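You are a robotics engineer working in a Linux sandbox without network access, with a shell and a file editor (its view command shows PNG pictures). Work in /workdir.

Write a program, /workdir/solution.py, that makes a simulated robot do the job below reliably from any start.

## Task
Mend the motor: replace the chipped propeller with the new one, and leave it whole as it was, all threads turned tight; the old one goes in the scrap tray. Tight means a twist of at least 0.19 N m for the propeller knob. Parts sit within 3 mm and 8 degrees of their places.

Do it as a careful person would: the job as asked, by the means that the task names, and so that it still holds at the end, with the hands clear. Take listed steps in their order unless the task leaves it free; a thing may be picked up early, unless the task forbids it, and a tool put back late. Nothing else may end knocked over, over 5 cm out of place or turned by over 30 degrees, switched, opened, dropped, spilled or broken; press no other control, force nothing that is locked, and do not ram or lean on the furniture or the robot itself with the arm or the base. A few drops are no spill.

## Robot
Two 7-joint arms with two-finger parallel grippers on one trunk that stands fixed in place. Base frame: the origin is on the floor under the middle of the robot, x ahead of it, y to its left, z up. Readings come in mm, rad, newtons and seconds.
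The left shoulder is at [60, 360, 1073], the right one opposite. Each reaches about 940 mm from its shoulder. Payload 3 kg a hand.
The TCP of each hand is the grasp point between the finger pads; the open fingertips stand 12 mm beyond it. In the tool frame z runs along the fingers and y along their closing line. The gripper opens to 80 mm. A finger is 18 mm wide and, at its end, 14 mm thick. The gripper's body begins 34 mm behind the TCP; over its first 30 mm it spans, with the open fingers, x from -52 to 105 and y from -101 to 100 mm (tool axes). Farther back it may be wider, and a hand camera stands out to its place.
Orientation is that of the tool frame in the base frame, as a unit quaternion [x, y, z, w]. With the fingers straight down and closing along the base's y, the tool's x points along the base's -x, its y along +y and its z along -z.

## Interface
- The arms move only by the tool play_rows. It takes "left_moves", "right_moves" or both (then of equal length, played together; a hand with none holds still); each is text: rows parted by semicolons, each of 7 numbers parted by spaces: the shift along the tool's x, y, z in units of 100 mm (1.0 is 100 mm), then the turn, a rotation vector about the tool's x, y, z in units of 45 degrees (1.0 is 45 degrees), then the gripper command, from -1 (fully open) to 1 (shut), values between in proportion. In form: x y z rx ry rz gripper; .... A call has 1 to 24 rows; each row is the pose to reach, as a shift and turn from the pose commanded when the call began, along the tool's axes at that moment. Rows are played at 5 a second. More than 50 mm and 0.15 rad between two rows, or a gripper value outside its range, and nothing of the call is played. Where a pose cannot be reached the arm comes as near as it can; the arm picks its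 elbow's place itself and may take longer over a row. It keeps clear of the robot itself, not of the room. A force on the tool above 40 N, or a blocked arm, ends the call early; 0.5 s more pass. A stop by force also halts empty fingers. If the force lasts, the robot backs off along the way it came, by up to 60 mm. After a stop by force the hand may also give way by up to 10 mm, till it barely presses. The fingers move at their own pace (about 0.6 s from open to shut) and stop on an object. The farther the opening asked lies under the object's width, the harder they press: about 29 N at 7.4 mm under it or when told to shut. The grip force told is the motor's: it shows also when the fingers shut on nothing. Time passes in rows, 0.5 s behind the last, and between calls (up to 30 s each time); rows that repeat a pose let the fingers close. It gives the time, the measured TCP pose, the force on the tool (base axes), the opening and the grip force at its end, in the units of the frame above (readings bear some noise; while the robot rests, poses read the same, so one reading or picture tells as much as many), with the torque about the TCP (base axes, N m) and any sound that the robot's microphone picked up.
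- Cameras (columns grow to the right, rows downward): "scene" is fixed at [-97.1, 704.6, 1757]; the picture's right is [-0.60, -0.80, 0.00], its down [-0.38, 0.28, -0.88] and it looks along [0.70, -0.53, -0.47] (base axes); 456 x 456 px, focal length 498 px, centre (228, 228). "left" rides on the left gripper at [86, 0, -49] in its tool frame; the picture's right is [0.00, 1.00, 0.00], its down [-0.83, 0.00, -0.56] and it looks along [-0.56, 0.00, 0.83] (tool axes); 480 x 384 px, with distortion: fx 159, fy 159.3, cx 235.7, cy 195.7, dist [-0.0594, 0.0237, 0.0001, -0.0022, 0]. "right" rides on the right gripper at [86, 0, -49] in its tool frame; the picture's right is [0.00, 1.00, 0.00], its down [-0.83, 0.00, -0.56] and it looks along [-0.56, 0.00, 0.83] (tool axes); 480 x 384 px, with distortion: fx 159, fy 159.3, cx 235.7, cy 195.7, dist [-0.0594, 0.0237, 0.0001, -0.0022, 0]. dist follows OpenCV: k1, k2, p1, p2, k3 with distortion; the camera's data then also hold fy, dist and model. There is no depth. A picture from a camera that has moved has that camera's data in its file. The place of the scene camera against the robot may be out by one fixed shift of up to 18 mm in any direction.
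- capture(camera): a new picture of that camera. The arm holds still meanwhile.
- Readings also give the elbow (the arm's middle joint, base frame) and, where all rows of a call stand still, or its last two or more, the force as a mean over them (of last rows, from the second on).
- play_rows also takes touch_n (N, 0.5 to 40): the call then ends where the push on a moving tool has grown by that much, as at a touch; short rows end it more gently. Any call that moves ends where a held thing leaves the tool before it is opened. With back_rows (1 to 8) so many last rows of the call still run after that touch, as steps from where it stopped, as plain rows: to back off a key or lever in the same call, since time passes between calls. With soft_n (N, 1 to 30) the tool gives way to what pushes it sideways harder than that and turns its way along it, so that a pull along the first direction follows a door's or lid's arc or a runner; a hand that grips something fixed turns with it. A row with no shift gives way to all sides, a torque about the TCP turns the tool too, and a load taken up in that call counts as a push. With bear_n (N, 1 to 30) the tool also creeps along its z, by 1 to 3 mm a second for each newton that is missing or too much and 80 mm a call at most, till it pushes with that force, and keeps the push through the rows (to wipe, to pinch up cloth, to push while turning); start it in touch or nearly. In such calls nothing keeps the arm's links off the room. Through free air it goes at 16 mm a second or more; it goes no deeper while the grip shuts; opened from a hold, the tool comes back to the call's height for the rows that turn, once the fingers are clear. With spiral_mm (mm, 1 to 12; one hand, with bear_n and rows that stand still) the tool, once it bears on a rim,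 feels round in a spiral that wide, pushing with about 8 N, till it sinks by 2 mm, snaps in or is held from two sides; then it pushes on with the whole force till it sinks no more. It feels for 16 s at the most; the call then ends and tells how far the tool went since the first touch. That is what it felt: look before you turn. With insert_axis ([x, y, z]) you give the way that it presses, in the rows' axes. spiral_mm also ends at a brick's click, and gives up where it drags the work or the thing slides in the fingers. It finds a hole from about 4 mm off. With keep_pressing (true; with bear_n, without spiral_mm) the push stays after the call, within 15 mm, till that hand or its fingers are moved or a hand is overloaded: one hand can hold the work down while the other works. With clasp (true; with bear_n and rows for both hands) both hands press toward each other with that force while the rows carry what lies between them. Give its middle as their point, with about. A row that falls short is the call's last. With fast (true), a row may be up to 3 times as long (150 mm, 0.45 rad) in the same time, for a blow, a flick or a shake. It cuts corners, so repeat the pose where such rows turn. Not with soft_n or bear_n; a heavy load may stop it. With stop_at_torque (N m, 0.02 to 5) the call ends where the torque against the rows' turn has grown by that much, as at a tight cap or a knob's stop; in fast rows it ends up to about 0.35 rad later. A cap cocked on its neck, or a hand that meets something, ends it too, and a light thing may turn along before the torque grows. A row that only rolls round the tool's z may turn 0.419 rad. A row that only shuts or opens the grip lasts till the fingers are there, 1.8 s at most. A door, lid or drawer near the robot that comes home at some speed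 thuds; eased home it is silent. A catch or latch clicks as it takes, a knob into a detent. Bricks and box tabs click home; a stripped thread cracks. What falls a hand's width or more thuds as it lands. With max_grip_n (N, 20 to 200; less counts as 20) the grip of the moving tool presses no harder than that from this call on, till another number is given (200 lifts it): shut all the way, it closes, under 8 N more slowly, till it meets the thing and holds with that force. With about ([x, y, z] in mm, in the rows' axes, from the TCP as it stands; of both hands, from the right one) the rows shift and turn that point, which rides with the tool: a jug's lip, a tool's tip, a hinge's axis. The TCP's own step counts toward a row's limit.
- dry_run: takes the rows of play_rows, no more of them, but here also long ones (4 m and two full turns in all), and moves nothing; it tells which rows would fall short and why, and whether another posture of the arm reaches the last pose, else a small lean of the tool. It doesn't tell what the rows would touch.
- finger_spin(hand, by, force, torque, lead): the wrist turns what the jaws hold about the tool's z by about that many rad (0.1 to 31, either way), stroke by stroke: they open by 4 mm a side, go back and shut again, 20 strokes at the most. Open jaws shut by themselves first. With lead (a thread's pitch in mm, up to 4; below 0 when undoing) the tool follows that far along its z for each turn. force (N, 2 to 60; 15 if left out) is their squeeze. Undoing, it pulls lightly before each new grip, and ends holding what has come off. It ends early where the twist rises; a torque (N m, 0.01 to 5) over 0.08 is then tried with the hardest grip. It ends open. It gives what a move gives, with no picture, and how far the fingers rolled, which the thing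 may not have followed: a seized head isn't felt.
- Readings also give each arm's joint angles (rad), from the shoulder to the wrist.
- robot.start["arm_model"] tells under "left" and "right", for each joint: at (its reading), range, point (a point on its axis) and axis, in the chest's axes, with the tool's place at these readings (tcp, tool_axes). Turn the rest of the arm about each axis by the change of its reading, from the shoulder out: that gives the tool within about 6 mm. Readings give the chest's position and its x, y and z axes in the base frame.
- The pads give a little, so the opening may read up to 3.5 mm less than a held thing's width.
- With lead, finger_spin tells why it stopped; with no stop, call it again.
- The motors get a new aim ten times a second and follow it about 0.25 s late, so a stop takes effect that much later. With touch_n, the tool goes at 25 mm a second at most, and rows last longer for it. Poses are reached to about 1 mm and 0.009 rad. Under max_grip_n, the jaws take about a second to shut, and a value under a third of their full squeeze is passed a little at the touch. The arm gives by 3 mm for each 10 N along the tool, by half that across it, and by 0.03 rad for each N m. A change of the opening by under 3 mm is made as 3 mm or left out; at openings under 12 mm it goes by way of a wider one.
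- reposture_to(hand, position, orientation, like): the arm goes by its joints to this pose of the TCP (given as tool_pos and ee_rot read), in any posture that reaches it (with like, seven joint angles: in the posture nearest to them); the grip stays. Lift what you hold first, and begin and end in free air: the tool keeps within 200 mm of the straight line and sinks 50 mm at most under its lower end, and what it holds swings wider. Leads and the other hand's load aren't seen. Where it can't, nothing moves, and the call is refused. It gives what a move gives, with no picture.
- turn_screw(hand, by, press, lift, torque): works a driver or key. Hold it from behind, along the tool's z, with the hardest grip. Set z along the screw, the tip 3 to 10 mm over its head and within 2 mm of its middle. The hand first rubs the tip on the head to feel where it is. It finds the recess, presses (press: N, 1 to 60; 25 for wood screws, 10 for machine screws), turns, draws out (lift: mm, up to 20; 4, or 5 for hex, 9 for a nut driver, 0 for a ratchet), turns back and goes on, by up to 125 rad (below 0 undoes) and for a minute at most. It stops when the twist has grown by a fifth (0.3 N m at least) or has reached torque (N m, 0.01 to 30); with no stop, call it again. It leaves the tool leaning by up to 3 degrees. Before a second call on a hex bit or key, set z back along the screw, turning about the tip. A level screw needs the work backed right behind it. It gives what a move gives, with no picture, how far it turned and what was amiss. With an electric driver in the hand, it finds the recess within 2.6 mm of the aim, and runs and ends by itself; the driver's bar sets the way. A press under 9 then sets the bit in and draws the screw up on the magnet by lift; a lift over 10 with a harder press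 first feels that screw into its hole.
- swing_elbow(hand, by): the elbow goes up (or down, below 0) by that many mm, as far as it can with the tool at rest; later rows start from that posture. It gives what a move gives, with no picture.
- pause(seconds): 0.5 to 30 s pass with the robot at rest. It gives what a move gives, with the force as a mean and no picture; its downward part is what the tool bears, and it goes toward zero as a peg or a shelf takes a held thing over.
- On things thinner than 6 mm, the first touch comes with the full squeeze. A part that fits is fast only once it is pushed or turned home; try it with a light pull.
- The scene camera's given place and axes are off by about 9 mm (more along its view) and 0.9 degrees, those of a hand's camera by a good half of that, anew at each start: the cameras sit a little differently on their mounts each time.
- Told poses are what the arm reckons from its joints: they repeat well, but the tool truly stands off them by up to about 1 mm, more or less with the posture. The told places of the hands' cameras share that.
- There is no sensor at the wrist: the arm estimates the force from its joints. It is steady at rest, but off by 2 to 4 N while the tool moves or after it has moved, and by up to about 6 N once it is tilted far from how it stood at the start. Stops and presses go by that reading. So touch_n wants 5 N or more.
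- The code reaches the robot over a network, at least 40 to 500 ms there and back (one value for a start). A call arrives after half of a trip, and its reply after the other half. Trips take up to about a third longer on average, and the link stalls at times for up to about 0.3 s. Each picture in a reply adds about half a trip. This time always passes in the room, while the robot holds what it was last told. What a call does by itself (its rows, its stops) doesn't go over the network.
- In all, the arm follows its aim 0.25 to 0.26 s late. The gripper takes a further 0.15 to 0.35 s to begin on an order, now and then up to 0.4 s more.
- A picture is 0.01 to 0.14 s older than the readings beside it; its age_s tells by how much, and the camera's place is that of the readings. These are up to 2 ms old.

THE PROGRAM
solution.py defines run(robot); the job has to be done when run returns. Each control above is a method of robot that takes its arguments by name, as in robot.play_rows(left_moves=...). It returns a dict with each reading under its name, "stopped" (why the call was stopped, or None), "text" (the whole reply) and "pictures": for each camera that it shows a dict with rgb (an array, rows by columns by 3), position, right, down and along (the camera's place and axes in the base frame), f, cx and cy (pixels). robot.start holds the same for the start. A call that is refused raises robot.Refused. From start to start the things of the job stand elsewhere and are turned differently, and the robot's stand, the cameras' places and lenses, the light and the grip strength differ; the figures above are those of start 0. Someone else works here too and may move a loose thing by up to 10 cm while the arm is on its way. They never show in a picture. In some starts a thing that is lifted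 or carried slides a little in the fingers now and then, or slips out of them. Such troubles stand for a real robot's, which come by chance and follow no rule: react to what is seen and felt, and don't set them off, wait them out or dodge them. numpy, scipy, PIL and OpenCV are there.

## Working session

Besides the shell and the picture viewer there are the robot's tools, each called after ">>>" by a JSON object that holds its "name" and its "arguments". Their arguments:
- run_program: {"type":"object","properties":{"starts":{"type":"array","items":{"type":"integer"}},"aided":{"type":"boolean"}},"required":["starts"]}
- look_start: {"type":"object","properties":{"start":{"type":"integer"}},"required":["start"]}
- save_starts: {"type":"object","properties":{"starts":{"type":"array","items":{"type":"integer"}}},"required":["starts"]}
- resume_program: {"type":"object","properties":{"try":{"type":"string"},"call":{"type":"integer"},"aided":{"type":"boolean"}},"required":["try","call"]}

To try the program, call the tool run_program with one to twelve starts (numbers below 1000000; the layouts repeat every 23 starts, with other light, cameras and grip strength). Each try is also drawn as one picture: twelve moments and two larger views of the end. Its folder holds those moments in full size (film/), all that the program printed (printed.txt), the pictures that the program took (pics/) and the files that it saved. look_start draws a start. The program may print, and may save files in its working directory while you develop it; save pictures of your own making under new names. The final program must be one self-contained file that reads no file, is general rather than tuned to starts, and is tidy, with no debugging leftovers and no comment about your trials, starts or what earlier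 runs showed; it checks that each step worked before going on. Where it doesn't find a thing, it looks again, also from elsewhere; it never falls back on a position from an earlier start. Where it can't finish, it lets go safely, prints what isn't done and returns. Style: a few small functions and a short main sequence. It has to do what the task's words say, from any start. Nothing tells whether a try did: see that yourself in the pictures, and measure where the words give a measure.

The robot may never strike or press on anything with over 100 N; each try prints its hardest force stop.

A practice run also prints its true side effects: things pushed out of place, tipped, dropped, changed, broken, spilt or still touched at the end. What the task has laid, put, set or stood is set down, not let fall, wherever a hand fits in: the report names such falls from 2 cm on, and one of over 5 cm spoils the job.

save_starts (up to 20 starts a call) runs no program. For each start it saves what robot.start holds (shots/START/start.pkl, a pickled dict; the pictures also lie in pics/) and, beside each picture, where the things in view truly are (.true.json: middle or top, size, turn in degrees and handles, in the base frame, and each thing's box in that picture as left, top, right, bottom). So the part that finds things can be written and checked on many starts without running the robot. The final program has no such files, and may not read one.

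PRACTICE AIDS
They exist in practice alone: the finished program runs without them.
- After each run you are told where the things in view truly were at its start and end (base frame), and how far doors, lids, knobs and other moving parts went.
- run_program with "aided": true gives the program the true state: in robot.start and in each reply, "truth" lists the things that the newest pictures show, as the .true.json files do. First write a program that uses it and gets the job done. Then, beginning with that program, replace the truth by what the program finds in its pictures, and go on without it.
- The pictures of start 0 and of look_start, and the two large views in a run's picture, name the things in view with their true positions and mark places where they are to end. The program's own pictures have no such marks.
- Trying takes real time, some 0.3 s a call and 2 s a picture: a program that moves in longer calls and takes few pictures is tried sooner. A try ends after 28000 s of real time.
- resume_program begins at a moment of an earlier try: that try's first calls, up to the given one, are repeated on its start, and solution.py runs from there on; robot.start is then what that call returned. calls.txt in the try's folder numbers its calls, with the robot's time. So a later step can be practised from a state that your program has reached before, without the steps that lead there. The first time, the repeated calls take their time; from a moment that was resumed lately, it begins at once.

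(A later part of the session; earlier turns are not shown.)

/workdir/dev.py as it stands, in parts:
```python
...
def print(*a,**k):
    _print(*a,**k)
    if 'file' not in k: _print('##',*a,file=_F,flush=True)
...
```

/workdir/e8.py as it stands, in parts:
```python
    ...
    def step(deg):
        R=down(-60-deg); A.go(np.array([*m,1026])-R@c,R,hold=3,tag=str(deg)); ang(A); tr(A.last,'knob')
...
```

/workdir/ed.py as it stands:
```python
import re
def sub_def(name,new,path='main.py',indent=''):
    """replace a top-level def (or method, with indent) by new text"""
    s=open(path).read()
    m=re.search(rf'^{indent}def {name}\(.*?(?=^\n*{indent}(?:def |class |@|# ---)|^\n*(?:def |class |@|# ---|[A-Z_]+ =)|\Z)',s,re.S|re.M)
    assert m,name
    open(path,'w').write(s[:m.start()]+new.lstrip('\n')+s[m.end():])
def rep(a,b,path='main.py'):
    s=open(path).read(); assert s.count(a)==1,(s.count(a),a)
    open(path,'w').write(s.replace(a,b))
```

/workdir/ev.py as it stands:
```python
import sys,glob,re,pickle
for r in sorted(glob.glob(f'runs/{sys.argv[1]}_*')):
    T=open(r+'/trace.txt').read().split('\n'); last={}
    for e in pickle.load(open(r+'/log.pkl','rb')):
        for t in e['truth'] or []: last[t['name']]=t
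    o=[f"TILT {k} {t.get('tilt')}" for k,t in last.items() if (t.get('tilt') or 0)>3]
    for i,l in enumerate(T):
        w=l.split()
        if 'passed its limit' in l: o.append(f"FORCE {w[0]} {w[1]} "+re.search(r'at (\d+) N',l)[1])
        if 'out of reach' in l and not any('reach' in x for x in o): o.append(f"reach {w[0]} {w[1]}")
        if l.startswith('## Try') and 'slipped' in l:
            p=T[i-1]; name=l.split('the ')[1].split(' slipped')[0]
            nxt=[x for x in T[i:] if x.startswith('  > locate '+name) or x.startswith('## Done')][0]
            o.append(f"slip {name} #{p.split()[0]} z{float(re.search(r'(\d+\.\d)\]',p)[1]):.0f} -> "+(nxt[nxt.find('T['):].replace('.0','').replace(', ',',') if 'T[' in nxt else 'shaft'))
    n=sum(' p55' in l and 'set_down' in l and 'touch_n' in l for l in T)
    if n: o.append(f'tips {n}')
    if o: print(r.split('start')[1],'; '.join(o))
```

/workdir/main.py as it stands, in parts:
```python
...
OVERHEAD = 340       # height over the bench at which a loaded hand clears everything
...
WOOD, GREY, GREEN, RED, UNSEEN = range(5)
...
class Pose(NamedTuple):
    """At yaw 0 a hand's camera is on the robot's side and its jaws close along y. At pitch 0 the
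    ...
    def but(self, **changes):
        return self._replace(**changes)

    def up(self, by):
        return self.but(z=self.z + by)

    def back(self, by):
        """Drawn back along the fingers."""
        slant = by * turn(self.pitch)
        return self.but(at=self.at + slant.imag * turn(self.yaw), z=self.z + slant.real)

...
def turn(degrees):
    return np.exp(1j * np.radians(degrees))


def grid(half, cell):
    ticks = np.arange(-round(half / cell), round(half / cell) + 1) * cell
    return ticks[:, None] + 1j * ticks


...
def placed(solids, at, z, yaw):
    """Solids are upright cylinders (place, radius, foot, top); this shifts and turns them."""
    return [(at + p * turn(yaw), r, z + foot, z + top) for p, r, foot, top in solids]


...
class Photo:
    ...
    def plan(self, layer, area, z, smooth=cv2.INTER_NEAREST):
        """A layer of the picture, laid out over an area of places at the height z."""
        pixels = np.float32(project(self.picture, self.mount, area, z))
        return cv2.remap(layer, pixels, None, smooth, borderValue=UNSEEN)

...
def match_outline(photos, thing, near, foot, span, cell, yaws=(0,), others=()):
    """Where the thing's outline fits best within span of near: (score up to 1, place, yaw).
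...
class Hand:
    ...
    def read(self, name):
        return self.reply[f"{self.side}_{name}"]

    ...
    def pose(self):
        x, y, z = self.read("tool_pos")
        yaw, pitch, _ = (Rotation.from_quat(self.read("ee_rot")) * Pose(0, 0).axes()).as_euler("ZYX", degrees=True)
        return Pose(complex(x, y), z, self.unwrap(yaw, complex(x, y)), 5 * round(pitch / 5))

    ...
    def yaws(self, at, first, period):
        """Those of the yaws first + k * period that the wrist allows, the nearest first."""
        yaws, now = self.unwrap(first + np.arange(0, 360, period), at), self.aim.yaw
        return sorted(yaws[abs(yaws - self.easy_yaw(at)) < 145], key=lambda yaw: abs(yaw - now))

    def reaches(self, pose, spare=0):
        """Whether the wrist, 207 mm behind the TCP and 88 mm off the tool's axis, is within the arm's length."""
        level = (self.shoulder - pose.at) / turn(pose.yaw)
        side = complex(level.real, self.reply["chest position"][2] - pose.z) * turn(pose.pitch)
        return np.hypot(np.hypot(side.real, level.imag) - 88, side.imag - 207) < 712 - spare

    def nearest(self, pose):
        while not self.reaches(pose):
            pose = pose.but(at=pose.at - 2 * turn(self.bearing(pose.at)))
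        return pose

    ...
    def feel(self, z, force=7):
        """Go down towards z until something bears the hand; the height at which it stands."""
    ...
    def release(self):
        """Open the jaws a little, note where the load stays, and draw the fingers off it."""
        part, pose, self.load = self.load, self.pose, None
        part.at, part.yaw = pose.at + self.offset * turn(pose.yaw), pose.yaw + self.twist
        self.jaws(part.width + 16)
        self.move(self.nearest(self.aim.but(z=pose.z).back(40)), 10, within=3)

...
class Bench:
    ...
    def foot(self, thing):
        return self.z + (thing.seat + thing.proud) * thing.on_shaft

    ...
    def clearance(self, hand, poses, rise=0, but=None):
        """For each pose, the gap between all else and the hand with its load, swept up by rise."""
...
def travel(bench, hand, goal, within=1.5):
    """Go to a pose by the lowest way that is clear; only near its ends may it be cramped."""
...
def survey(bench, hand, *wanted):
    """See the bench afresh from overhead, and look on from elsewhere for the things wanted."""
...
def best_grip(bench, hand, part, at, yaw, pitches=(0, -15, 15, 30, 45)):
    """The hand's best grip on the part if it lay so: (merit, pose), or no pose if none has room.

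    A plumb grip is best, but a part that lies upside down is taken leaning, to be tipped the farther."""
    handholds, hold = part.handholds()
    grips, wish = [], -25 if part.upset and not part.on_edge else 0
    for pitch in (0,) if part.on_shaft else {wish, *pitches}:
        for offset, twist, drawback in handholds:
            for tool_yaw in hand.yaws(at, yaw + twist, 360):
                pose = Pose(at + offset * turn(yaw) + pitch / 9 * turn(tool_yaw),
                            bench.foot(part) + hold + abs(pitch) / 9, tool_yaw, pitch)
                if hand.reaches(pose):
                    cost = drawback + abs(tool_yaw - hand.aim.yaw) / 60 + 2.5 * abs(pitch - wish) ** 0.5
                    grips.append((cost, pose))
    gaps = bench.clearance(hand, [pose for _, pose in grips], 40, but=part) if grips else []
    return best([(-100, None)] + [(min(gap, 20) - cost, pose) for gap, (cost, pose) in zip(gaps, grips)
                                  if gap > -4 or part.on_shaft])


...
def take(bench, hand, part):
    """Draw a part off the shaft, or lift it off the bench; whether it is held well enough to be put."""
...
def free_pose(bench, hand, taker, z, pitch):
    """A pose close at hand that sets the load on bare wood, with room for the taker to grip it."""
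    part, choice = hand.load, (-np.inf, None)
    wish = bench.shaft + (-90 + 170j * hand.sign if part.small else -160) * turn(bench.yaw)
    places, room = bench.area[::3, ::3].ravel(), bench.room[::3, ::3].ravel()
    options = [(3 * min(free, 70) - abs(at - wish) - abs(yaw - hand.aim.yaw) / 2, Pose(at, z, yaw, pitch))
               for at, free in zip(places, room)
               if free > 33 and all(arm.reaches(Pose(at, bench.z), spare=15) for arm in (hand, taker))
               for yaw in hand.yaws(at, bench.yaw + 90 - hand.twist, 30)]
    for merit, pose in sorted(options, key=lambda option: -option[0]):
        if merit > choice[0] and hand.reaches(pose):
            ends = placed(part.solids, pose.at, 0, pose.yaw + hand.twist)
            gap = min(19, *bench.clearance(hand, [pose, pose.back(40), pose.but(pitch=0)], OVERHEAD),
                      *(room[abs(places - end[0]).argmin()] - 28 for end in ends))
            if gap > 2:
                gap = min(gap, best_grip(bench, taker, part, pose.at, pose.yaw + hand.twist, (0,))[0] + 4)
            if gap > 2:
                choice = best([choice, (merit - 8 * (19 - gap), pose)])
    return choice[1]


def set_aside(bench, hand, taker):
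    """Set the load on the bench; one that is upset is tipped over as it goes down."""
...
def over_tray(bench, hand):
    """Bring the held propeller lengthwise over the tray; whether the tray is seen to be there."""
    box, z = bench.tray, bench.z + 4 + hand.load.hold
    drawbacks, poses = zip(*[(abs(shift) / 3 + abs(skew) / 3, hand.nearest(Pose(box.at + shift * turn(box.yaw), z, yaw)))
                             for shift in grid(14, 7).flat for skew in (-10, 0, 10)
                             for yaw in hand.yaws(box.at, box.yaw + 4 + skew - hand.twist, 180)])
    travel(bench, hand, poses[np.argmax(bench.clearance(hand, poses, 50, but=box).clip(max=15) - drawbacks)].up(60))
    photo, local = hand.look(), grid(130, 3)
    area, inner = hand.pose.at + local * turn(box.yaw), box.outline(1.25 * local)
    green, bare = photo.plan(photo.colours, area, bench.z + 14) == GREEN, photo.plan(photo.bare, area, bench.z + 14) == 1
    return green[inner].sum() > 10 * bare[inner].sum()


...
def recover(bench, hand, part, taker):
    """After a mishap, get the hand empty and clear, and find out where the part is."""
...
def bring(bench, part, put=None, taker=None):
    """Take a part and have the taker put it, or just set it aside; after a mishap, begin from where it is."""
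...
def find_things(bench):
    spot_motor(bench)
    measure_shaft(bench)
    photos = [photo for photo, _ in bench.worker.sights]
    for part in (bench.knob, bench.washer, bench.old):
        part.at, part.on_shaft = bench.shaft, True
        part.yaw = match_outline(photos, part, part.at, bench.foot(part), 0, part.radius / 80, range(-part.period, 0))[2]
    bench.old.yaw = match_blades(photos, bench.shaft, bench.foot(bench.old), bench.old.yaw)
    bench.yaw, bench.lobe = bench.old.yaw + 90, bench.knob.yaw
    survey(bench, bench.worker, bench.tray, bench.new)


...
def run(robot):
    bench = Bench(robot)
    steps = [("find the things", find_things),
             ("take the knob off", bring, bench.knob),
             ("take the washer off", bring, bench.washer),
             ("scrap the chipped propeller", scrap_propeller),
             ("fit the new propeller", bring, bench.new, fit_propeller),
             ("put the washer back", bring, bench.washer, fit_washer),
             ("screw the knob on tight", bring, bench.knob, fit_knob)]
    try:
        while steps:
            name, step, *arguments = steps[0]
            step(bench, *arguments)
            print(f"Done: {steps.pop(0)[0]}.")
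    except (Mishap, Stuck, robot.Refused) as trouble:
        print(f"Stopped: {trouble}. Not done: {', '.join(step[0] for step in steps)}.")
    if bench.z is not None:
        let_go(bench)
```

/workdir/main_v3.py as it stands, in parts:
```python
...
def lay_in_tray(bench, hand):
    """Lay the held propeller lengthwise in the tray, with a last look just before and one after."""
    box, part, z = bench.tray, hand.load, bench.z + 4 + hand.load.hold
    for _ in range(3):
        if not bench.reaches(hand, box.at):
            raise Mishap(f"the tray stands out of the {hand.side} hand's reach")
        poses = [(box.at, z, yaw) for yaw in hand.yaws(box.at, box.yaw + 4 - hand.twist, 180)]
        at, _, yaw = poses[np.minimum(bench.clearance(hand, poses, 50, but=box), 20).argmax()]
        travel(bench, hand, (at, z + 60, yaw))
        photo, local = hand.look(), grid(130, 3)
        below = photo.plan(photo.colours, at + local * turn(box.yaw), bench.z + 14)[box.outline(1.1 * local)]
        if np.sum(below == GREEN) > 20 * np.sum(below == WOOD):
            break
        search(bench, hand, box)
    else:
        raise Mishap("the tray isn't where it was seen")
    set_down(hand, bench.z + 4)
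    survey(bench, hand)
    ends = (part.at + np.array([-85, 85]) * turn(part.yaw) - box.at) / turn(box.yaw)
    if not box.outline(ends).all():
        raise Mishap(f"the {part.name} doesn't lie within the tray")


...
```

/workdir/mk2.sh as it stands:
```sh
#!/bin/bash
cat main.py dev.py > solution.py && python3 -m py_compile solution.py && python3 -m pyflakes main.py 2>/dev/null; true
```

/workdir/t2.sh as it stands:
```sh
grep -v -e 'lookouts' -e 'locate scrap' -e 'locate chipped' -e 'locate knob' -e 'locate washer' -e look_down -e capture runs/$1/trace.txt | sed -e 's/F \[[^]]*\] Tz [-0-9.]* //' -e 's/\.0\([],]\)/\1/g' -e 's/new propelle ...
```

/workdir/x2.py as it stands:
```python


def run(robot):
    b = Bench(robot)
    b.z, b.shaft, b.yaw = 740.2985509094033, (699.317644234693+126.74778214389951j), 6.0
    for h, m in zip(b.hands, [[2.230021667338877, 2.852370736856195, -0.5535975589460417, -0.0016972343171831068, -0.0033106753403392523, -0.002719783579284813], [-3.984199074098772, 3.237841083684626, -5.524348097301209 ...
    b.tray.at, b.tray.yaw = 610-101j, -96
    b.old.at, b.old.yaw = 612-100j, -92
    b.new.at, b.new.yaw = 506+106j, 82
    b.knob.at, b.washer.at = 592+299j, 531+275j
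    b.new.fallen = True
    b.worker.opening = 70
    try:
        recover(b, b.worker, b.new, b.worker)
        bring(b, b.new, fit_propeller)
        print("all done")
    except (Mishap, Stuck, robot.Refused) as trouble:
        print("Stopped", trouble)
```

```bash
cd /workdir; ./t2.sh 029_start59 62
```

```text
  > locate  True n2 s600 [0.24, 0.8] (574.3,225.3) y108.0 EDGE UPSET T[574, 219, 769] y107.0 t88
  > locate  True n1 s102 [0.02, 0.82] (574.3,221.7) y102.0 EDGE UPSET T[574, 219, 769] y107.0 t88
  > hover  (553.5,217.3) y-168 p30 gap 17
18 take/grip_part l t1080 [553.8, 217.7, 777.3] y-168.3 p30 w 70.9 0.2 touch_n=7  
24 set_aside/set_down l t1091 [531.5, 154.3, 772.8] y-144.7 p55 w 55.3 34.5 touch_n=7 ['touch'] T[549, 169, 774] y131.0 t62
25 set_aside/set_down l t1092 [530.4, 154.2, 772.4] y-144.5 p55 w 55.3 34.8 touch_n=7 ['touch'] T[548, 169, 774] y130.0 t60
26 set_aside/set_down l t1094 [530.4, 154.5, 772.9] y-144.5 p55 w 70.4 0.0   
27 set_aside/set_down l t1095 [504, 135.5, 795.5] y-144.9 p55 w 70.4 0.0   
  > locate  True n2 s600 [0.35, 0.69] (555.8,181.7) y-237.2 EDGE UPSET T[555, 178, 769] y129.0 t88
  > locate  True n1 s102 [0.53, 0.78] (554.3,178.2) y-233.2 EDGE UPSET T[555, 178, 769] y129.0 t88
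  > hover  (538.6,166.4) y-143 p15 gap 18
42 take/grip_part l t1127 [538.6, 166.9, 775.2] y-143.5 p14 w 70.9 0.1 touch_n=7  
50 set_aside/set_down l t1148 [494.5, 346.6, 767.3] y5.2 p55 w 55.3 34.9 touch_n=7  T[475, 344, 776] y-81.0 t47
51 set_aside/set_down l t1150 [494.7, 346.5, 767.3] y5.8 p55 w 70.4 0.0   
52 set_aside/set_down l t1151 [527.3, 349.4, 790.7] y5.8 p55 w 70.4 0.0   
  > locate  False n2 s600 [0.23, 0.43] (475.1,345.1) y-84.3 EDGE UPSET T[465, 350, 769] y-98.0 t88
  > locate  False n3 s600 [0.25, 0.56] (475.1,345.1) y-84.3 EDGE UPSET T[465, 350, 769] y-98.0 t88
  > locate  False n4 s600 [0.29, 0.56] (475.1,345.1) y-84.3 EDGE UPSET T[465, 350, 769] y-98.0 t88
  > locate  False n5 s600 [0.29, 0.56] (475.1,345.1) y-84.3 EDGE UPSET T[465, 350, 769] y-98.0 t88
  > locate  False n6 s600 [0.29, 0.62] (475.1,345.1) y-84.3 EDGE UPSET T[465, 350, 769] y-98.0 t88
  > locate  True n7 s600 [0.43, 0.8] (465.8,361.1) y-100.3 EDGE UPSET T[465, 350, 769] y-98.0 t88
  > locate  True n1 s102 [0.3, 0.55] (473.1,356.1) y-89.3 EDGE UPSET T[465, 350, 769] y-98.0 t88
  > hover  (455.1,355.9) y-179 p0 gap 61
76 take/grip_part l t1223 [453.8, 355.9, 807.7] y-179.5 w 70.9 0.0 touch_n=7 ['touch'] 
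77 take/grip_part l t1224 [453.9, 356, 807.5] y-179.4 w 70.9 0.0 touch_n=7 ['touch'] 
## Trying again: the fingers missed the .
  > locate  False n2 s600 [0.23, 0.51] (473.1,356.1) y90.7 EDGE UPSET T[471, 350, 769] y-97.0 t88
  > locate  True n3 s600 [0.28, 0.69] (472.9,359.0) y83.7 EDGE UPSET T[471, 350, 769] y-97.0 t88
  > locate  True n1 s102 [0.3, 0.61] (475.8,354.7) y89.7 EDGE UPSET T[471, 350, 769] y-97.0 t88
  > hover  (493.8,354.6) y-0 p0 gap 48
97 take/grip_part l t1261 [493.2, 354.7, 805.3] y-0.6 w 70.9 0.1 touch_n=7 ['touch'] 
98 take/grip_part l t1262 [493.3, 355, 805.2] y-0.6 w 70.9 0.0 touch_n=7 ['touch'] 
## Trying again: the fingers missed the .
  > locate  False n2 s600 [0.29, 0.48] (475.8,354.7) y269.7 EDGE UPSET T[467, 358, 769] y-93.0 t88
  > locate  False n3 s600 [0.29, 0.62] (475.8,354.7) y269.7 EDGE UPSET T[467, 358, 769] y-93.0 t88
  > locate  False n4 s600 [0.29, 0.62] (475.8,354.7) y269.7 EDGE UPSET T[467, 358, 769] y-93.0 t88
  > locate  False n5 s600 [0.29, 0.62] (475.8,354.7) y269.7 EDGE UPSET T[467, 358, 769] y-93.0 t88
  > locate  False n6 s600 [0.29, 0.62] (475.8,354.7) y269.7 EDGE UPSET T[467, 358, 769] y-93.0 t88
  > locate  True n7 s600 [0.37, 0.76] (466.4,364.5) y262.7 EDGE UPSET T[467, 358, 769] y-93.0 t88
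  > locate  True n1 s102 [0.28, 0.55] (473.7,363.0) y273.7 EDGE UPSET T[467, 358, 769] y-93.0 t88
  > hover  (491.7,364.2) y4 p0 gap 48
123 take/grip_part l t1333 [491.7, 363.7, 773.1] y3.7 w 70.9 0.0 touch_n=7  
## Trying again: the fingers missed the .
  > locate  False n2 s600 [0.24, 0.35] (473.7,363.0) y273.7 EDGE UPSET T[455, 342, 767] y-104.0 t92
  > locate  False n3 s600 [0.24, 0.52] (473.7,363.0) y273.7 EDGE UPSET T[455, 342, 767] y-104.0 t92
  > locate  False n4 s600 [0.24, 0.52] (473.7,363.0) y273.7 EDGE UPSET T[455, 342, 767] y-104.0 t92
  > locate  False n5 s600 [0.24, 0.52] (473.7,363.0) y273.7 EDGE UPSET T[455, 342, 767] y-104.0 t92
  > locate  False n6 s600 [0.26, 0.57] (473.7,363.0) y273.7 EDGE UPSET T[455, 342, 767] y-104.0 t92
  > locate  True n7 s600 [0.42, 0.63] (460.8,356.7) y259.7 EDGE UPSET T[455, 342, 767] y-104.0 t92
  > locate  False n1 s102 [0.22, 0.42] (460.8,356.7) y259.7 EDGE UPSET T[455, 342, 767] y-104.0 t92
  > hover  (443.1,360.0) y-190 p0 gap 60
149 take/grip_part l t1408 [442.7, 359.2, 798.7] y169.7 w 70.7 0.0 touch_n=7 ['touch'] 
150 take/grip_part l t1409 [442.5, 359.4, 798.4] y169.7 w 70.7 0.2 touch_n=7 ['touch'] 
## Trying again: the fingers missed the .
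  > locate  False n2 s600 [0.25, 0.47] (460.8,356.7) y439.7 EDGE UPSET T[460, 364, 767] y-114.0 t91
  > locate  False n3 s600 [0.25, 0.56] (460.8,356.7) y439.7 EDGE UPSET T[460, 364, 767] y-114.0 t91
  > locate  False n4 s600 [0.33, 0.56] (460.8,356.7) y439.7 EDGE UPSET T[460, 364, 767] y-114.0 t91
  > locate  False n5 s600 [0.33, 0.56] (460.8,356.7) y439.7 EDGE UPSET T[460, 364, 767] y-114.0 t91
  > locate  False n6 s600 [0.28, 0.56] (460.8,356.7) y439.7 EDGE UPSET T[460, 364, 767] y-114.0 t91
  > locate  False n7 s600 [0.43, 0.56] (460.8,356.7) y439.7 EDGE UPSET T[460, 364, 767] y-114.0 t91
## Stopped the  is not to be found
```

```bash
cd /workdir && cat > e1.py <<'EOF'
from ed import *
rep('''                    cost = drawback + abs(tool_yaw - hand.aim.yaw) / 60 + 2.5 * abs(pitch - wish) ** 0.5
''','''                    lean = abs(pitch - wish) ** (0.75 if part.upset else 0.5)
                    cost = drawback + abs(tool_yaw - hand.aim.yaw) / 60 + 2.5 * lean
''')
rep('''               if free > 33 and all(''','''               if free > 33 + pitch / 2 and all(''')
EOF
python3 e1.py && sed -i 's/if free > 33 + pitch \/ 2 and/if free > 33 + 30 * part.upset and/' main.py && sed -i 's/b.new.at, b.new.yaw = 506+106j, 82/b.new.at, b.new.yaw = 694+454j, -25/; s/b.worker.opening = 70/b.worker.opening = 0/' x2.py && python3 - <<'EOF'
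s=open('/workdir/x2.py').read()
s=s.replace('''        bring(b, b.new, fit_propeller)''','''        b.new.handholds = lambda: ([(18j, -90, 0)], 33)
        take(b, b.worker, b.new)
        set_aside(b, b.worker, b.worker)
        del b.new.handholds
        survey(b, b.worker, b.new)
        print("inverted")
        bring(b, b.new, fit_propeller)''')
s='''
_sd = set_down
def set_down(hand, z):
    hand.feel(z - 8); hand.release(); globals()['set_down'] = _sd
'''+s
open('/workdir/x3.py','w').write(s)
EOF
cat main.py x3.py dev.py > solution.py && python3 -c "import solution"
```

```text
(no output)
```

>>> {"name": "resume_program", "arguments": {"try": "022_start59", "call": 217, "aided": true}}

```text
start 59: the program ran to its end; ended at 687 s after 18 calls; force stops 0; side effects: none; picture: runs/030_start59/film.png
truly, at the start (base frame, mm): new propeller middle [694.0, 454.0, 760.0], turned -25.0 degrees; anode washer middle [699.0, 127.0, 1008.0], turned -84.0 degrees; propeller knob middle [700.0, 124.0, 1022.0], turned -84.0 degrees; chipped propeller middle [699.0, 127.0, 983.0], turned -84.0 degrees; scrap tray top [610.0, -101.0, 744.0], turned -96.0 degrees
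truly, at the end (base frame, mm): new propeller middle [668.0, 422.0, 769.0], turned -44.0 degrees; anode washer middle [531.0, 275.0, 745.0], turned -107.0 degrees; propeller knob middle [592.0, 299.0, 748.0], turned -2.0 degrees; chipped propeller middle [612.0, -100.0, 764.0], turned -92.0 degrees; scrap tray top [610.0, -101.0, 744.0], turned -96.0 degrees; propeller leaflet middle [954.0, 461.0, 873.0], turned -82.0 degrees
Stopped the new propeller slipped out of the fingers
```

```bash
cd /workdir && ./t2.sh 030_start59 50
```

```text
  > locate  False n2 s600 [0.29, 0.61] (694,454.0) y-25.0 T[659, 416, 769] y-48.0 t88
  > locate  True n3 s600 [0.36, 0.63] (659.3,418.2) y-124.0 EDGE UPSET T[659, 416, 769] y-48.0 t88
  > locate  True n1 s102 [0.02, 0.88] (659.3,415.3) y-50.0 EDGE UPSET T[659, 416, 769] y-48.0 t88
  > hover  (673.1,426.9) y-140 p0 gap 88
16 take/grip_part l t684 [673.1, 427.2, 773.3] y-140.2 w 70.9 0.0 touch_n=7  
## Stopped the  slipped out of the fingers
```

```bash
cd /workdir && tail -6 runs/030_start59/trace.txt | cut -c1-200
```

```text
15 take/grip_part l t681 [673.5, 426.9, 813.0] y-140.2 F [3.0, 1.7, -0.1] Tz 0.01 w 70.9 0.0   
16 take/grip_part l t684 [673.1, 427.2, 773.3] y-140.2 F [-0.6, 2.4, 2.1] Tz 0.26 w 70.9 0.0 touch_n=7  
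17 take/grip_part l t686 [673.1, 427.3, 773.2] y-140.2 F [0.0, 2.4, 2.3] Tz 0.23 w 55.4 34.5   
18 take l t687 [673.1, 426.8, 812.6] y-140.1 F [0.3, 1.9, -0.8] Tz 0.27 w 0.0 24.4  ['stopped in row 4 (left hand): the held thing left the tool; the commanded pose is now the measured one'] T[668.0, 
## Stopped the new propeller slipped out of the fingers
cpu 8.113954576
```

```bash
cd /workdir && python3 - <<'EOF'
s=open('/workdir/x3.py').read()
s=s.replace('''        take(b, b.worker, b.new)
''','''        for _ in range(3):
            try:
                take(b, b.worker, b.new); break
            except Mishap as m:
                print(m); recover(b, b.worker, b.new, b.worker)
''')
open('/workdir/x3.py','w').write(s)
EOF
cat main.py x3.py dev.py > solution.py && python3 -c "import solution"
```

```text
(no output)
```

>>> {"name": "resume_program", "arguments": {"try": "022_start59", "call": 217, "aided": true}}

```text
start 59: the program ran to its end; ended at 943 s after 136 calls; force stops 0; side effects: none; picture: runs/031_start59/film.png
truly, at the start (base frame, mm): new propeller middle [694.0, 454.0, 760.0], turned -25.0 degrees; anode washer middle [699.0, 127.0, 1008.0], turned -84.0 degrees; propeller knob middle [700.0, 124.0, 1022.0], turned -84.0 degrees; chipped propeller middle [699.0, 127.0, 983.0], turned -84.0 degrees; scrap tray top [610.0, -101.0, 744.0], turned -96.0 degrees
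truly, at the end (base frame, mm): new propeller middle [700.0, 127.0, 983.0], turned -84.0 degrees; anode washer middle [531.0, 276.0, 745.0], turned -108.0 degrees; propeller knob middle [592.0, 299.0, 748.0], turned -2.0 degrees; chipped propeller middle [612.0, -100.0, 764.0], turned -92.0 degrees; scrap tray top [610.0, -101.0, 744.0], turned -96.0 degrees; scrap tray middle [610.0, -101.0, 754.0], turned -96.0 degrees
inverted
all done
```

```bash
cd /workdir && ./t2.sh 031_start59 50
```

```text
  > locate  False n2 s600 [0.28, 0.6] (694,454.0) y-25.0 T[659, 416, 769] y-48.0 t88
  > locate  False n3 s600 [0.36, 0.63] (694,454.0) y-25.0 T[659, 416, 769] y-48.0 t88
  > locate  False n4 s600 [0.36, 0.63] (694,454.0) y-25.0 T[659, 416, 769] y-48.0 t88
  > locate  True n5 s600 [0.36, 0.78] (657.9,421.7) y-45.0 EDGE UPSET T[659, 416, 769] y-48.0 t88
  > locate  True n1 s102 [0.02, 0.87] (657.9,415.3) y-51.0 EDGE UPSET T[659, 416, 769] y-48.0 t88
  > hover  (671.8,426.6) y-141 p0 gap 88
21 take/grip_part l t699 [671.7, 426.7, 773.9] y-141.1 w 70.9 0.0 touch_n=7  
27 set_aside/set_down l t714 [531.5, 153.8, 789] y-144.2 p55 w 55.4 34.7 touch_n=7 ['touch'] T[528, 151, 771] y-57.0 t146
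28 set_aside/set_down l t715 [531.4, 153.7, 789] y-144.2 p55 w 55.4 34.3 touch_n=7 ['touch'] T[528, 151, 771] y-57.0 t146
29 set_aside/set_down l t716 [531.5, 153.6, 789] y-144.3 p55 w 70.4 0.1   
30 set_aside/set_down l t718 [504.6, 134.8, 811.9] y-144.0 p55 w 70.4 0.2   
  > locate  True n2 s600 [0.69, 0.63] (506.4,138.2) y-251.1 T[505, 135, 760] y-78.0 t180
  > locate  True n1 s102 [0.68, 0.66] (506.4,138.2) y-253.1 T[505, 135, 760] y-78.0 t180
## inverted
  > hover  (506.4,138.2) y-73 p0 gap 20
  > locate  True n1 s0 [0.58] (510.4,135.9) y-255.1 T[505, 135, 760] y-78.0 t180
  > inspect  True bore [0.47] (506,134.4) y-243.6 UPSET T[505, 135, 760] y-78.0 t180
  > hover  (503.5,133.2) y26 p-25 gap 47
42 take/grip_part l t746 [502.8, 133.7, 782.5] y26.6 p-25 w 70.9 0.1 touch_n=7  
49 set_aside/set_down l t764 [677.5, 335.8, 786.5] y35.8 p55 w 55.4 34.7 touch_n=7 ['touch'] T[660, 324, 781] y-57.0 t99
50 set_aside/set_down l t765 [677.3, 335.3, 786] y36.0 p55 w 55.4 34.7 touch_n=7 ['touch'] T[660, 323, 781] y-57.0 t99
51 set_aside/set_down l t767 [677.3, 335.3, 786] y35.4 p55 w 70.4 0.0   
52 set_aside/set_down l t768 [683.8, 354.4, 808.9] y35.7 p55 w 70.4 0.0   
  > locate  False n2 s600 [0.23, 0.54] (680.5,336.3) y-53.9 UPSET T[669, 321, 769] y-47.0 t88
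  > locate  True n3 s600 [0.39, 0.64] (624.3,363.2) y-83.9 EDGE UPSET T[669, 321, 769] y-47.0 t88
  > locate  True n1 s102 [-0.01, 0.84] (670.8,318.8) y-49.9 EDGE UPSET T[669, 321, 769] y-47.0 t88
  > hover  (684.6,330.4) y40 p0 gap 25
69 take/grip_part l t804 [684, 330.8, 772.8] y39.6 w 70.9 0.1 touch_n=7  
77 set_aside/set_down l t825 [531.1, 154.8, 766.7] y-144.6 p55 w 55.4 34.9 touch_n=7  T[544, 164, 777] y129.0 t42
78 set_aside/set_down l t826 [531, 154.7, 766.7] y-144.6 p55 w 70.4 0.0   
79 set_aside/set_down l t828 [503.9, 135.9, 788.8] y-144.6 p55 w 70.4 0.0   
  > locate  True n2 s600 [0.25, 0.79] (557.9,171.7) y-251.4 EDGE UPSET T[558, 167, 769] y110.0 t88
  > locate  True n1 s102 [0.53, 0.73] (557.9,168.2) y-255.4 EDGE UPSET T[558, 167, 769] y110.0 t88
  > hover  (540.4,163.7) y-165 p0 gap -3
94 take/grip_part l t860 [541.1, 164.3, 773.7] y-165.5 w 70.9 0.1 touch_n=7  
102 set_aside/set_down l t882 [678, 335.6, 766.9] y35.3 p55 w 55.6 34.6 touch_n=7  T[668, 327, 778] y-49.0 t33
103 set_aside/set_down l t883 [678.1, 335.7, 767] y35.3 p55 w 69.7 0.1   
104 set_aside/set_down l t884 [680, 355.5, 789.5] y35.3 p55 w 69.7 0.0   
  > locate  True n2 s600 [0.79, 0.65] (658.7,348.2) y-59.1 T[661, 347, 760] y-58.0 t0
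  > locate  True n1 s102 [0.88, 0.7] (660.1,346.7) y-58.1 T[661, 347, 760] y-58.0 t0
  > hover  (660.1,346.7) y-28 p0 gap 21
  > locate  True n1 s0 [0.81] (664.9,345.5) y-55.1 T[661, 347, 760] y-58.0 t0
  > inspect  True bore [0.63] (660.5,346.9) y-58.1 T[661, 347, 760] y-58.0 t0
  > hover  (660.5,346.9) y-28 p0 gap 22
117 take/grip_part l t913 [661.1, 347.3, 773.2] y-28.2 w 70.7 0.0 touch_n=7  
  > see_hole bore 0.78 offset (1.2,0.4) T[661, 348, 760] y-58.0 t0
  > see_hole bore 0.58 offset (-0.7,1.0) T[699, 128, 1066] y-84.0 t1
  > probe  proud 0.4
## all done
```

```bash
cd /workdir && cat > e1.py <<'EOF'
from ed import *
rep('''        if merit > choice[0] and hand.reaches(pose):
            ends = placed(part.solids, pose.at, 0, pose.yaw + hand.twist)
            gap = min(19, *bench.clearance(hand, [pose, pose.back(40), pose.but(pitch=0)], OVERHEAD),''','''        stations = [pose, pose.back(40), pose.but(pitch=0)]
        if merit > choice[0] and all(map(hand.reaches, stations)):
            ends = placed(part.solids, pose.at, 0, pose.yaw + hand.twist)
            gap = min(19, *bench.clearance(hand, stations, OVERHEAD),''')
rep('''    drawbacks, poses = zip(*[(abs(shift) / 3 + abs(skew) / 3, hand.nearest(Pose(box.at + shift * turn(box.yaw), z, yaw)))
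                             for shift in grid(14, 7).flat for skew in (-10, 0, 10)
                             for yaw in hand.yaws(box.at, box.yaw + 4 + skew - hand.twist, 180)])
    travel(bench, hand, poses[np.argmax(bench.clearance(hand, poses, 50, but=box).clip(max=15) - drawbacks)].up(60))
''','''    costs, poses = zip(*[((abs(shift) + abs(skew)) / 3, hand.nearest(Pose(box.at + shift * turn(box.yaw), z, yaw)))
                         for shift in grid(14, 7).flat for skew in (-10, 0, 10)
                         for yaw in hand.yaws(box.at, box.yaw + 4 + skew - hand.twist, 180)])
    travel(bench, hand, poses[np.argmax(bench.clearance(hand, poses, 50, but=box).clip(max=15) - costs)].up(60))
''')
rep('''    green, bare = photo.plan(photo.colours, area, bench.z + 14) == GREEN, photo.plan(photo.bare, area, bench.z + 14) == 1
    return green[inner].sum() > 10 * bare[inner].sum()
''','''    colours, bare = (photo.plan(layer, area, bench.z + 14)[inner] for layer in (photo.colours, photo.bare))
    return sum(colours == GREEN) > 10 * sum(bare == 1)
''')
rep('''        part.yaw = match_outline(photos, part, part.at, bench.foot(part), 0, part.radius / 80, range(-part.period, 0))[2]
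''','''        yaws = range(-part.period, 0)
        part.yaw = match_outline(photos, part, part.at, bench.foot(part), 0, part.radius / 80, yaws)[2]
''')
rep('''            name, step, *arguments = steps[0]
            step(bench, *arguments)
            print(f"Done: {steps.pop(0)[0]}.")
''','''            name, step, *arguments = steps[0]
            step(bench, *arguments)
            print(f"Done: {name}.")
            del steps[0]
''')
EOF
python3 e1.py && awk 'length>120{print FILENAME": "FNR}' main.py; ./mk2.sh; cp main.py main_v6.py; python3 -c "import solution"
```

```text
(no output)
```

>>> {"name": "run_program", "arguments": {"starts": [61,62,63,64,65,66,67,68,69,70,71,72], "aided": true}}

```text
start 61: the program ran to its end; ended at 827 s after 238 calls; force stops 0; side effects: none; picture: runs/032_start61/film.png
truly, at the start (base frame, mm): new propeller middle [712.0, 445.0, 760.0], turned 73.0 degrees; anode washer middle [781.0, 153.0, 1008.0], turned -85.0 degrees; propeller knob middle [782.0, 150.0, 1022.0], turned -85.0 degrees; chipped propeller middle [781.0, 153.0, 983.0], turned -85.0 degrees; scrap tray top [761.0, -142.0, 744.0], turned -56.0 degrees
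truly, at the end (base frame, mm): new propeller middle [782.0, 153.0, 983.0], turned -85.0 degrees; anode washer middle [782.0, 153.0, 1008.0], turned -111.0 degrees; propeller knob middle [779.0, 155.0, 1022.0], turned 156.0 degrees; chipped propeller middle [764.0, -144.0, 764.0], turned -52.0 degrees; scrap tray top [761.0, -142.0, 744.0], turned -56.0 degrees
Done: find the things.
Done: take the knob off.
Done: take the washer off.
Done: scrap the chipped propeller.
Done: fit the new propeller.
Done: put the washer back.
Done: screw the knob on tight.

start 62: the program ran to its end; ended at 802 s after 204 calls; force stops 0; side effects: none; picture: runs/032_start62/film.png
truly, at the start (base frame, mm): new propeller middle [626.0, 175.0, 760.0], turned -171.0 degrees; anode washer middle [682.0, -58.0, 1008.0], turned -85.0 degrees; propeller knob middle [683.0, -61.0, 1022.0], turned -85.0 degrees; chipped propeller middle [682.0, -58.0, 983.0], turned -85.0 degrees; scrap tray top [700.0, -302.0, 744.0], turned -116.0 degrees
truly, at the end (base frame, mm): new propeller middle [683.0, -58.0, 983.0], turned -86.0 degrees; anode washer middle [683.0, -58.0, 1008.0], turned -85.0 degrees; propeller knob middle [685.0, -56.0, 1022.0], turned 35.0 degrees; chipped propeller middle [679.0, -302.0, 764.0], turned -112.0 degrees; scrap tray top [699.0, -302.0, 744.0], turned -116.0 degrees
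Done: find the things.
Done: take the knob off.
Done: take the washer off.
Done: scrap the chipped propeller.
Done: fit the new propeller.
Done: put the washer back.
Done: screw the knob on tight.

start 63: the program ran to its end; ended at 786 s after 210 calls; force stops 0; side effects: none; picture: runs/032_start63/film.png
truly, at the start (base frame, mm): new propeller middle [574.0, 216.0, 760.0], turned -116.0 degrees; anode washer middle [700.0, 114.0, 1008.0], turned -87.0 degrees; propeller knob middle [700.0, 111.0, 1022.0], turned -87.0 degrees; chipped propeller middle [700.0, 114.0, 983.0], turned -87.0 degrees; scrap tray top [617.0, -192.0, 744.0], turned -105.0 degrees
truly, at the end (base frame, mm): new propeller middle [701.0, 114.0, 983.0], turned -88.0 degrees; anode washer middle [701.0, 114.0, 1008.0], turned -87.0 degrees; propeller knob middle [700.0, 111.0, 1022.0], turned -87.0 degrees; chipped propeller middle [613.0, -191.0, 764.0], turned -100.0 degrees; scrap tray top [617.0, -192.0, 744.0], turned -105.0 degrees
Done: find the things.
Done: take the knob off.
Done: take the washer off.
Done: scrap the chipped propeller.
Done: fit the new propeller.
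Done: put the washer back.
Done: screw the knob on tight.

start 64: the program ran to its end; ended at 857 s after 229 calls; force stops 0; side effects: none; picture: runs/032_start64/film.png
truly, at the start (base frame, mm): new propeller middle [703.0, 209.0, 760.0], turned 6.0 degrees; anode washer middle [747.0, 37.0, 1008.0], turned -94.0 degrees; propeller knob middle [747.0, 34.0, 1022.0], turned -94.0 degrees; chipped propeller middle [747.0, 37.0, 983.0], turned -94.0 degrees; scrap tray top [619.0, -234.0, 744.0], turned -101.0 degrees
truly, at the end (base frame, mm): new propeller middle [747.0, 37.0, 983.0], turned 86.0 degrees; anode washer middle [747.0, 37.0, 1008.0], turned -97.0 degrees; propeller knob middle [747.0, 34.0, 1022.0], turned -97.0 degrees; chipped propeller middle [616.0, -233.0, 764.0], turned -96.0 degrees; scrap tray top [619.0, -234.0, 744.0], turned -101.0 degrees
Done: find the things.
Done: take the knob off.
Done: take the washer off.
Done: scrap the chipped propeller.
Done: fit the new propeller.
Done: put the washer back.
Done: screw the knob on tight.

start 65: the program ran to its end; ended at 864 s after 227 calls; force stops 0; side effects: none; picture: runs/032_start65/film.png
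truly, at the start (base frame, mm): new propeller middle [772.0, 29.0, 760.0], turned 115.0 degrees; anode washer middle [749.0, -175.0, 1008.0], turned -95.0 degrees; propeller knob middle [749.0, -178.0, 1022.0], turned -95.0 degrees; chipped propeller middle [749.0, -175.0, 983.0], turned -95.0 degrees; scrap tray top [721.0, -428.0, 744.0], turned -127.0 degrees
truly, at the end (base frame, mm): new propeller middle [750.0, -175.0, 983.0], turned 84.0 degrees; anode washer middle [750.0, -175.0, 1008.0], turned -158.0 degrees; propeller knob middle [752.0, -174.0, 1022.0], turned 24.0 degrees; chipped propeller middle [705.0, -434.0, 764.0], turned -123.0 degrees; scrap tray top [721.0, -428.0, 744.0], turned -127.0 degrees
Done: find the things.
Done: take the knob off.
Done: take the washer off.
Done: scrap the chipped propeller.
Done: fit the new propeller.
Done: put the washer back.
Done: screw the knob on tight.

start 66: the program ran to its end; ended at 870 s after 245 calls; force stops 0; side effects: none; picture: runs/032_start66/film.png
truly, at the start (base frame, mm): new propeller middle [786.0, 149.0, 760.0], turned -128.0 degrees; anode washer middle [751.0, -53.0, 1008.0], turned -95.0 degrees; propeller knob middle [751.0, -56.0, 1022.0], turned -95.0 degrees; chipped propeller middle [751.0, -53.0, 983.0], turned -95.0 degrees; scrap tray top [668.0, -293.0, 744.0], turned -77.0 degrees
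truly, at the end (base frame, mm): new propeller middle [751.0, -52.0, 983.0], turned -95.0 degrees; anode washer middle [751.0, -53.0, 1008.0], turned 54.0 degrees; propeller knob middle [754.0, -51.0, 1022.0], turned 26.0 degrees; chipped propeller middle [667.0, -292.0, 764.0], turned -72.0 degrees; scrap tray top [668.0, -293.0, 744.0], turned -77.0 degrees
Done: find the things.
Done: take the knob off.
Trying again: the washer slipped out of the fingers.
Done: take the washer off.
Done: scrap the chipped propeller.
Done: fit the new propeller.
Done: put the washer back.
Done: screw the knob on tight.

start 67: the program ran to its end; ended at 771 s after 193 calls; force stops 0; side effects: prop knob on the floor; picture: runs/032_start67/film.png
truly, at the start (base frame, mm): new propeller middle [726.0, 137.0, 760.0], turned 24.0 degrees; anode washer middle [713.0, -52.0, 1008.0], turned -93.0 degrees; propeller knob middle [713.0, -55.0, 1022.0], turned -93.0 degrees; chipped propeller middle [713.0, -52.0, 983.0], turned -93.0 degrees; scrap tray top [579.0, -276.0, 744.0], turned -90.0 degrees
truly, at the end (base frame, mm): new propeller middle [726.0, 137.0, 760.0], turned 24.0 degrees; anode washer middle [713.0, -52.0, 1008.0], turned -93.0 degrees; propeller knob middle [484.0, 266.0, 8.0], turned -61.0 degrees; chipped propeller middle [713.0, -52.0, 983.0], turned -93.0 degrees; scrap tray top [579.0, -276.0, 744.0], turned -90.0 degrees
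Done: find the things.
Trying again: the knob slipped out of the fingers.
Trying again: the right hand can't get at the knob.
Trying again: the right hand can't get at the knob.
Trying again: the right hand can't get at the knob.
Trying again: the right hand can't get at the knob.
Trying again: the right hand can't get at the knob.
Trying again: the right hand can't get at the knob.
Trying again: the right hand can't get at the knob.
Trying again: the right hand can't get at the knob.
Trying again: the right hand can't get at the knob.
Trying again: the right hand can't get at the knob.
Trying again: the right hand can't get at the knob.
Trying again: the right hand can't get at the knob.
Trying again: the right hand can't get at the knob.
Trying again: the right hand can't get at the knob.
Trying again: the right hand can't get at the knob.
Stopped: too many tries with the knob. Not done: take the knob off, take the washer off, scrap the chipped propeller, fit the new propeller, put the washer back, screw the knob on tight.

start 68: the program ran to its end; ended at 779 s after 229 calls; force stops 0; side effects: none; picture: runs/032_start68/film.png
truly, at the start (base frame, mm): new propeller middle [747.0, 359.0, 760.0], turned 4.0 degrees; anode washer middle [786.0, 150.0, 1008.0], turned -83.0 degrees; propeller knob middle [787.0, 147.0, 1022.0], turned -83.0 degrees; chipped propeller middle [786.0, 150.0, 983.0], turned -83.0 degrees; scrap tray top [777.0, -122.0, 744.0], turned -70.0 degrees
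truly, at the end (base frame, mm): new propeller middle [787.0, 151.0, 983.0], turned -83.0 degrees; anode washer middle [786.0, 150.0, 1008.0], turned -106.0 degrees; propeller knob middle [789.0, 152.0, 1022.0], turned 40.0 degrees; chipped propeller middle [779.0, -122.0, 764.0], turned -66.0 degrees; scrap tray top [777.0, -122.0, 744.0], turned -70.0 degrees
Done: find the things.
Done: take the knob off.
Done: take the washer off.
Done: scrap the chipped propeller.
Done: fit the new propeller.
Done: put the washer back.
Done: screw the knob on tight.

start 69: the program ran to its end; ended at 876 s after 239 calls; force stops 0; side effects: none; picture: runs/032_start69/film.png
truly, at the start (base frame, mm): new propeller middle [773.0, 284.0, 760.0], turned 38.0 degrees; anode washer middle [764.0, 123.0, 1008.0], turned -83.0 degrees; propeller knob middle [764.0, 120.0, 1022.0], turned -83.0 degrees; chipped propeller middle [764.0, 123.0, 983.0], turned -83.0 degrees; scrap tray top [780.0, -214.0, 744.0], turned -69.0 degrees
truly, at the end (base frame, mm): new propeller middle [764.0, 123.0, 983.0], turned 96.0 degrees; anode washer middle [763.0, 123.0, 1008.0], turned -107.0 degrees; propeller knob middle [761.0, 124.0, 1022.0], turned 156.0 degrees; chipped propeller middle [784.0, -217.0, 764.0], turned -65.0 degrees; scrap tray top [780.0, -214.0, 744.0], turned -69.0 degrees
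Done: find the things.
Done: take the knob off.
Done: take the washer off.
Done: scrap the chipped propeller.
Done: fit the new propeller.
Done: put the washer back.
Done: screw the knob on tight.

start 70: the program ran to its end; ended at 633 s after 226 calls; force stops 0; side effects: none; picture: runs/032_start70/film.png
truly, at the start (base frame, mm): new propeller middle [659.0, 391.0, 760.0], turned -100.0 degrees; anode washer middle [728.0, 70.0, 1008.0], turned -83.0 degrees; propeller knob middle [729.0, 67.0, 1022.0], turned -83.0 degrees; chipped propeller middle [728.0, 70.0, 983.0], turned -83.0 degrees; scrap tray top [709.0, -187.0, 744.0], turned -80.0 degrees
truly, at the end (base frame, mm): new propeller middle [659.0, 391.0, 760.0], turned -100.0 degrees; anode washer middle [562.0, 218.0, 745.0], turned -107.0 degrees; propeller knob middle [620.0, 238.0, 748.0], turned -10.0 degrees; chipped propeller middle [611.0, 85.0, 760.0], turned -82.0 degrees; scrap tray top [709.0, -187.0, 744.0], turned -80.0 degrees
Done: find the things.
Done: take the knob off.
Done: take the washer off.
Trying again: the right hand can't get at the chipped propeller.
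Trying again: the right hand fell short.
Trying again: the right hand fell short.
Trying again: the right hand fell short.
Trying again: the right hand fell short.
Trying again: the right hand fell short.
Trying again: the right hand fell short.
Trying again: the right hand fell short.
Trying again: the right hand fell short.
Trying again: the right hand fell short.
Trying again: the right hand fell short.
Trying again: the right hand fell short.
Trying again: the right hand fell short.
Trying again: the right hand fell short.
Trying again: the right hand fell short.
Stopped: too many tries with the chipped propeller. Not done: scrap the chipped propeller, fit the new propeller, put the washer back, screw the knob on tight.

start 71: the program ran to its end; ended at 756 s after 208 calls; force stops 0; side effects: none; picture: runs/032_start71/film.png
truly, at the start (base frame, mm): new propeller middle [621.0, 119.0, 760.0], turned 169.0 degrees; anode washer middle [714.0, -58.0, 1008.0], turned -88.0 degrees; propeller knob middle [714.0, -61.0, 1022.0], turned -88.0 degrees; chipped propeller middle [714.0, -58.0, 983.0], turned -88.0 degrees; scrap tray top [711.0, -329.0, 744.0], turned -68.0 degrees
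truly, at the end (base frame, mm): new propeller middle [714.0, -58.0, 983.0], turned -88.0 degrees; anode washer middle [714.0, -58.0, 1008.0], turned -148.0 degrees; propeller knob middle [716.0, -57.0, 1022.0], turned 29.0 degrees; chipped propeller middle [704.0, -335.0, 764.0], turned -63.0 degrees; scrap tray top [711.0, -329.0, 744.0], turned -68.0 degrees
Done: find the things.
Done: take the knob off.
Done: take the washer off.
Done: scrap the chipped propeller.
Done: fit the new propeller.
Done: put the washer back.
Done: screw the knob on tight.

start 72: the program ran to its end; ended at 724 s after 202 calls; force stops 0; side effects: none; picture: runs/032_start72/film.png
truly, at the start (base frame, mm): new propeller middle [592.0, 180.0, 760.0], turned 110.0 degrees; anode washer middle [679.0, -63.0, 1008.0], turned -97.0 degrees; propeller knob middle [679.0, -65.0, 1022.0], turned -97.0 degrees; chipped propeller middle [679.0, -63.0, 983.0], turned -97.0 degrees; scrap tray top [623.0, -357.0, 744.0], turned -113.0 degrees
truly, at the end (base frame, mm): new propeller middle [679.0, -62.0, 983.0], turned 83.0 degrees; anode washer middle [679.0, -62.0, 1008.0], turned -100.0 degrees; propeller knob middle [677.0, -61.0, 1022.0], turned 142.0 degrees; chipped propeller middle [628.0, -358.0, 764.0], turned -109.0 degrees; scrap tray top [623.0, -357.0, 744.0], turned -113.0 degrees
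Done: find the things.
Done: take the knob off.
Done: take the washer off.
Done: scrap the chipped propeller.
Done: fit the new propeller.
Done: put the washer back.
Done: screw the knob on tight.
```

```bash
cd /workdir && python3 ev.py 032
```

```text
66 TILT anode washer 180; slip washer #73 z841 -> T[549,-307,1070] y-38 t0
67 TILT propeller knob 180; slip knob #58 z933 -> T[484,266,8] y-61 t180
70 reach 104 hover/travel
```

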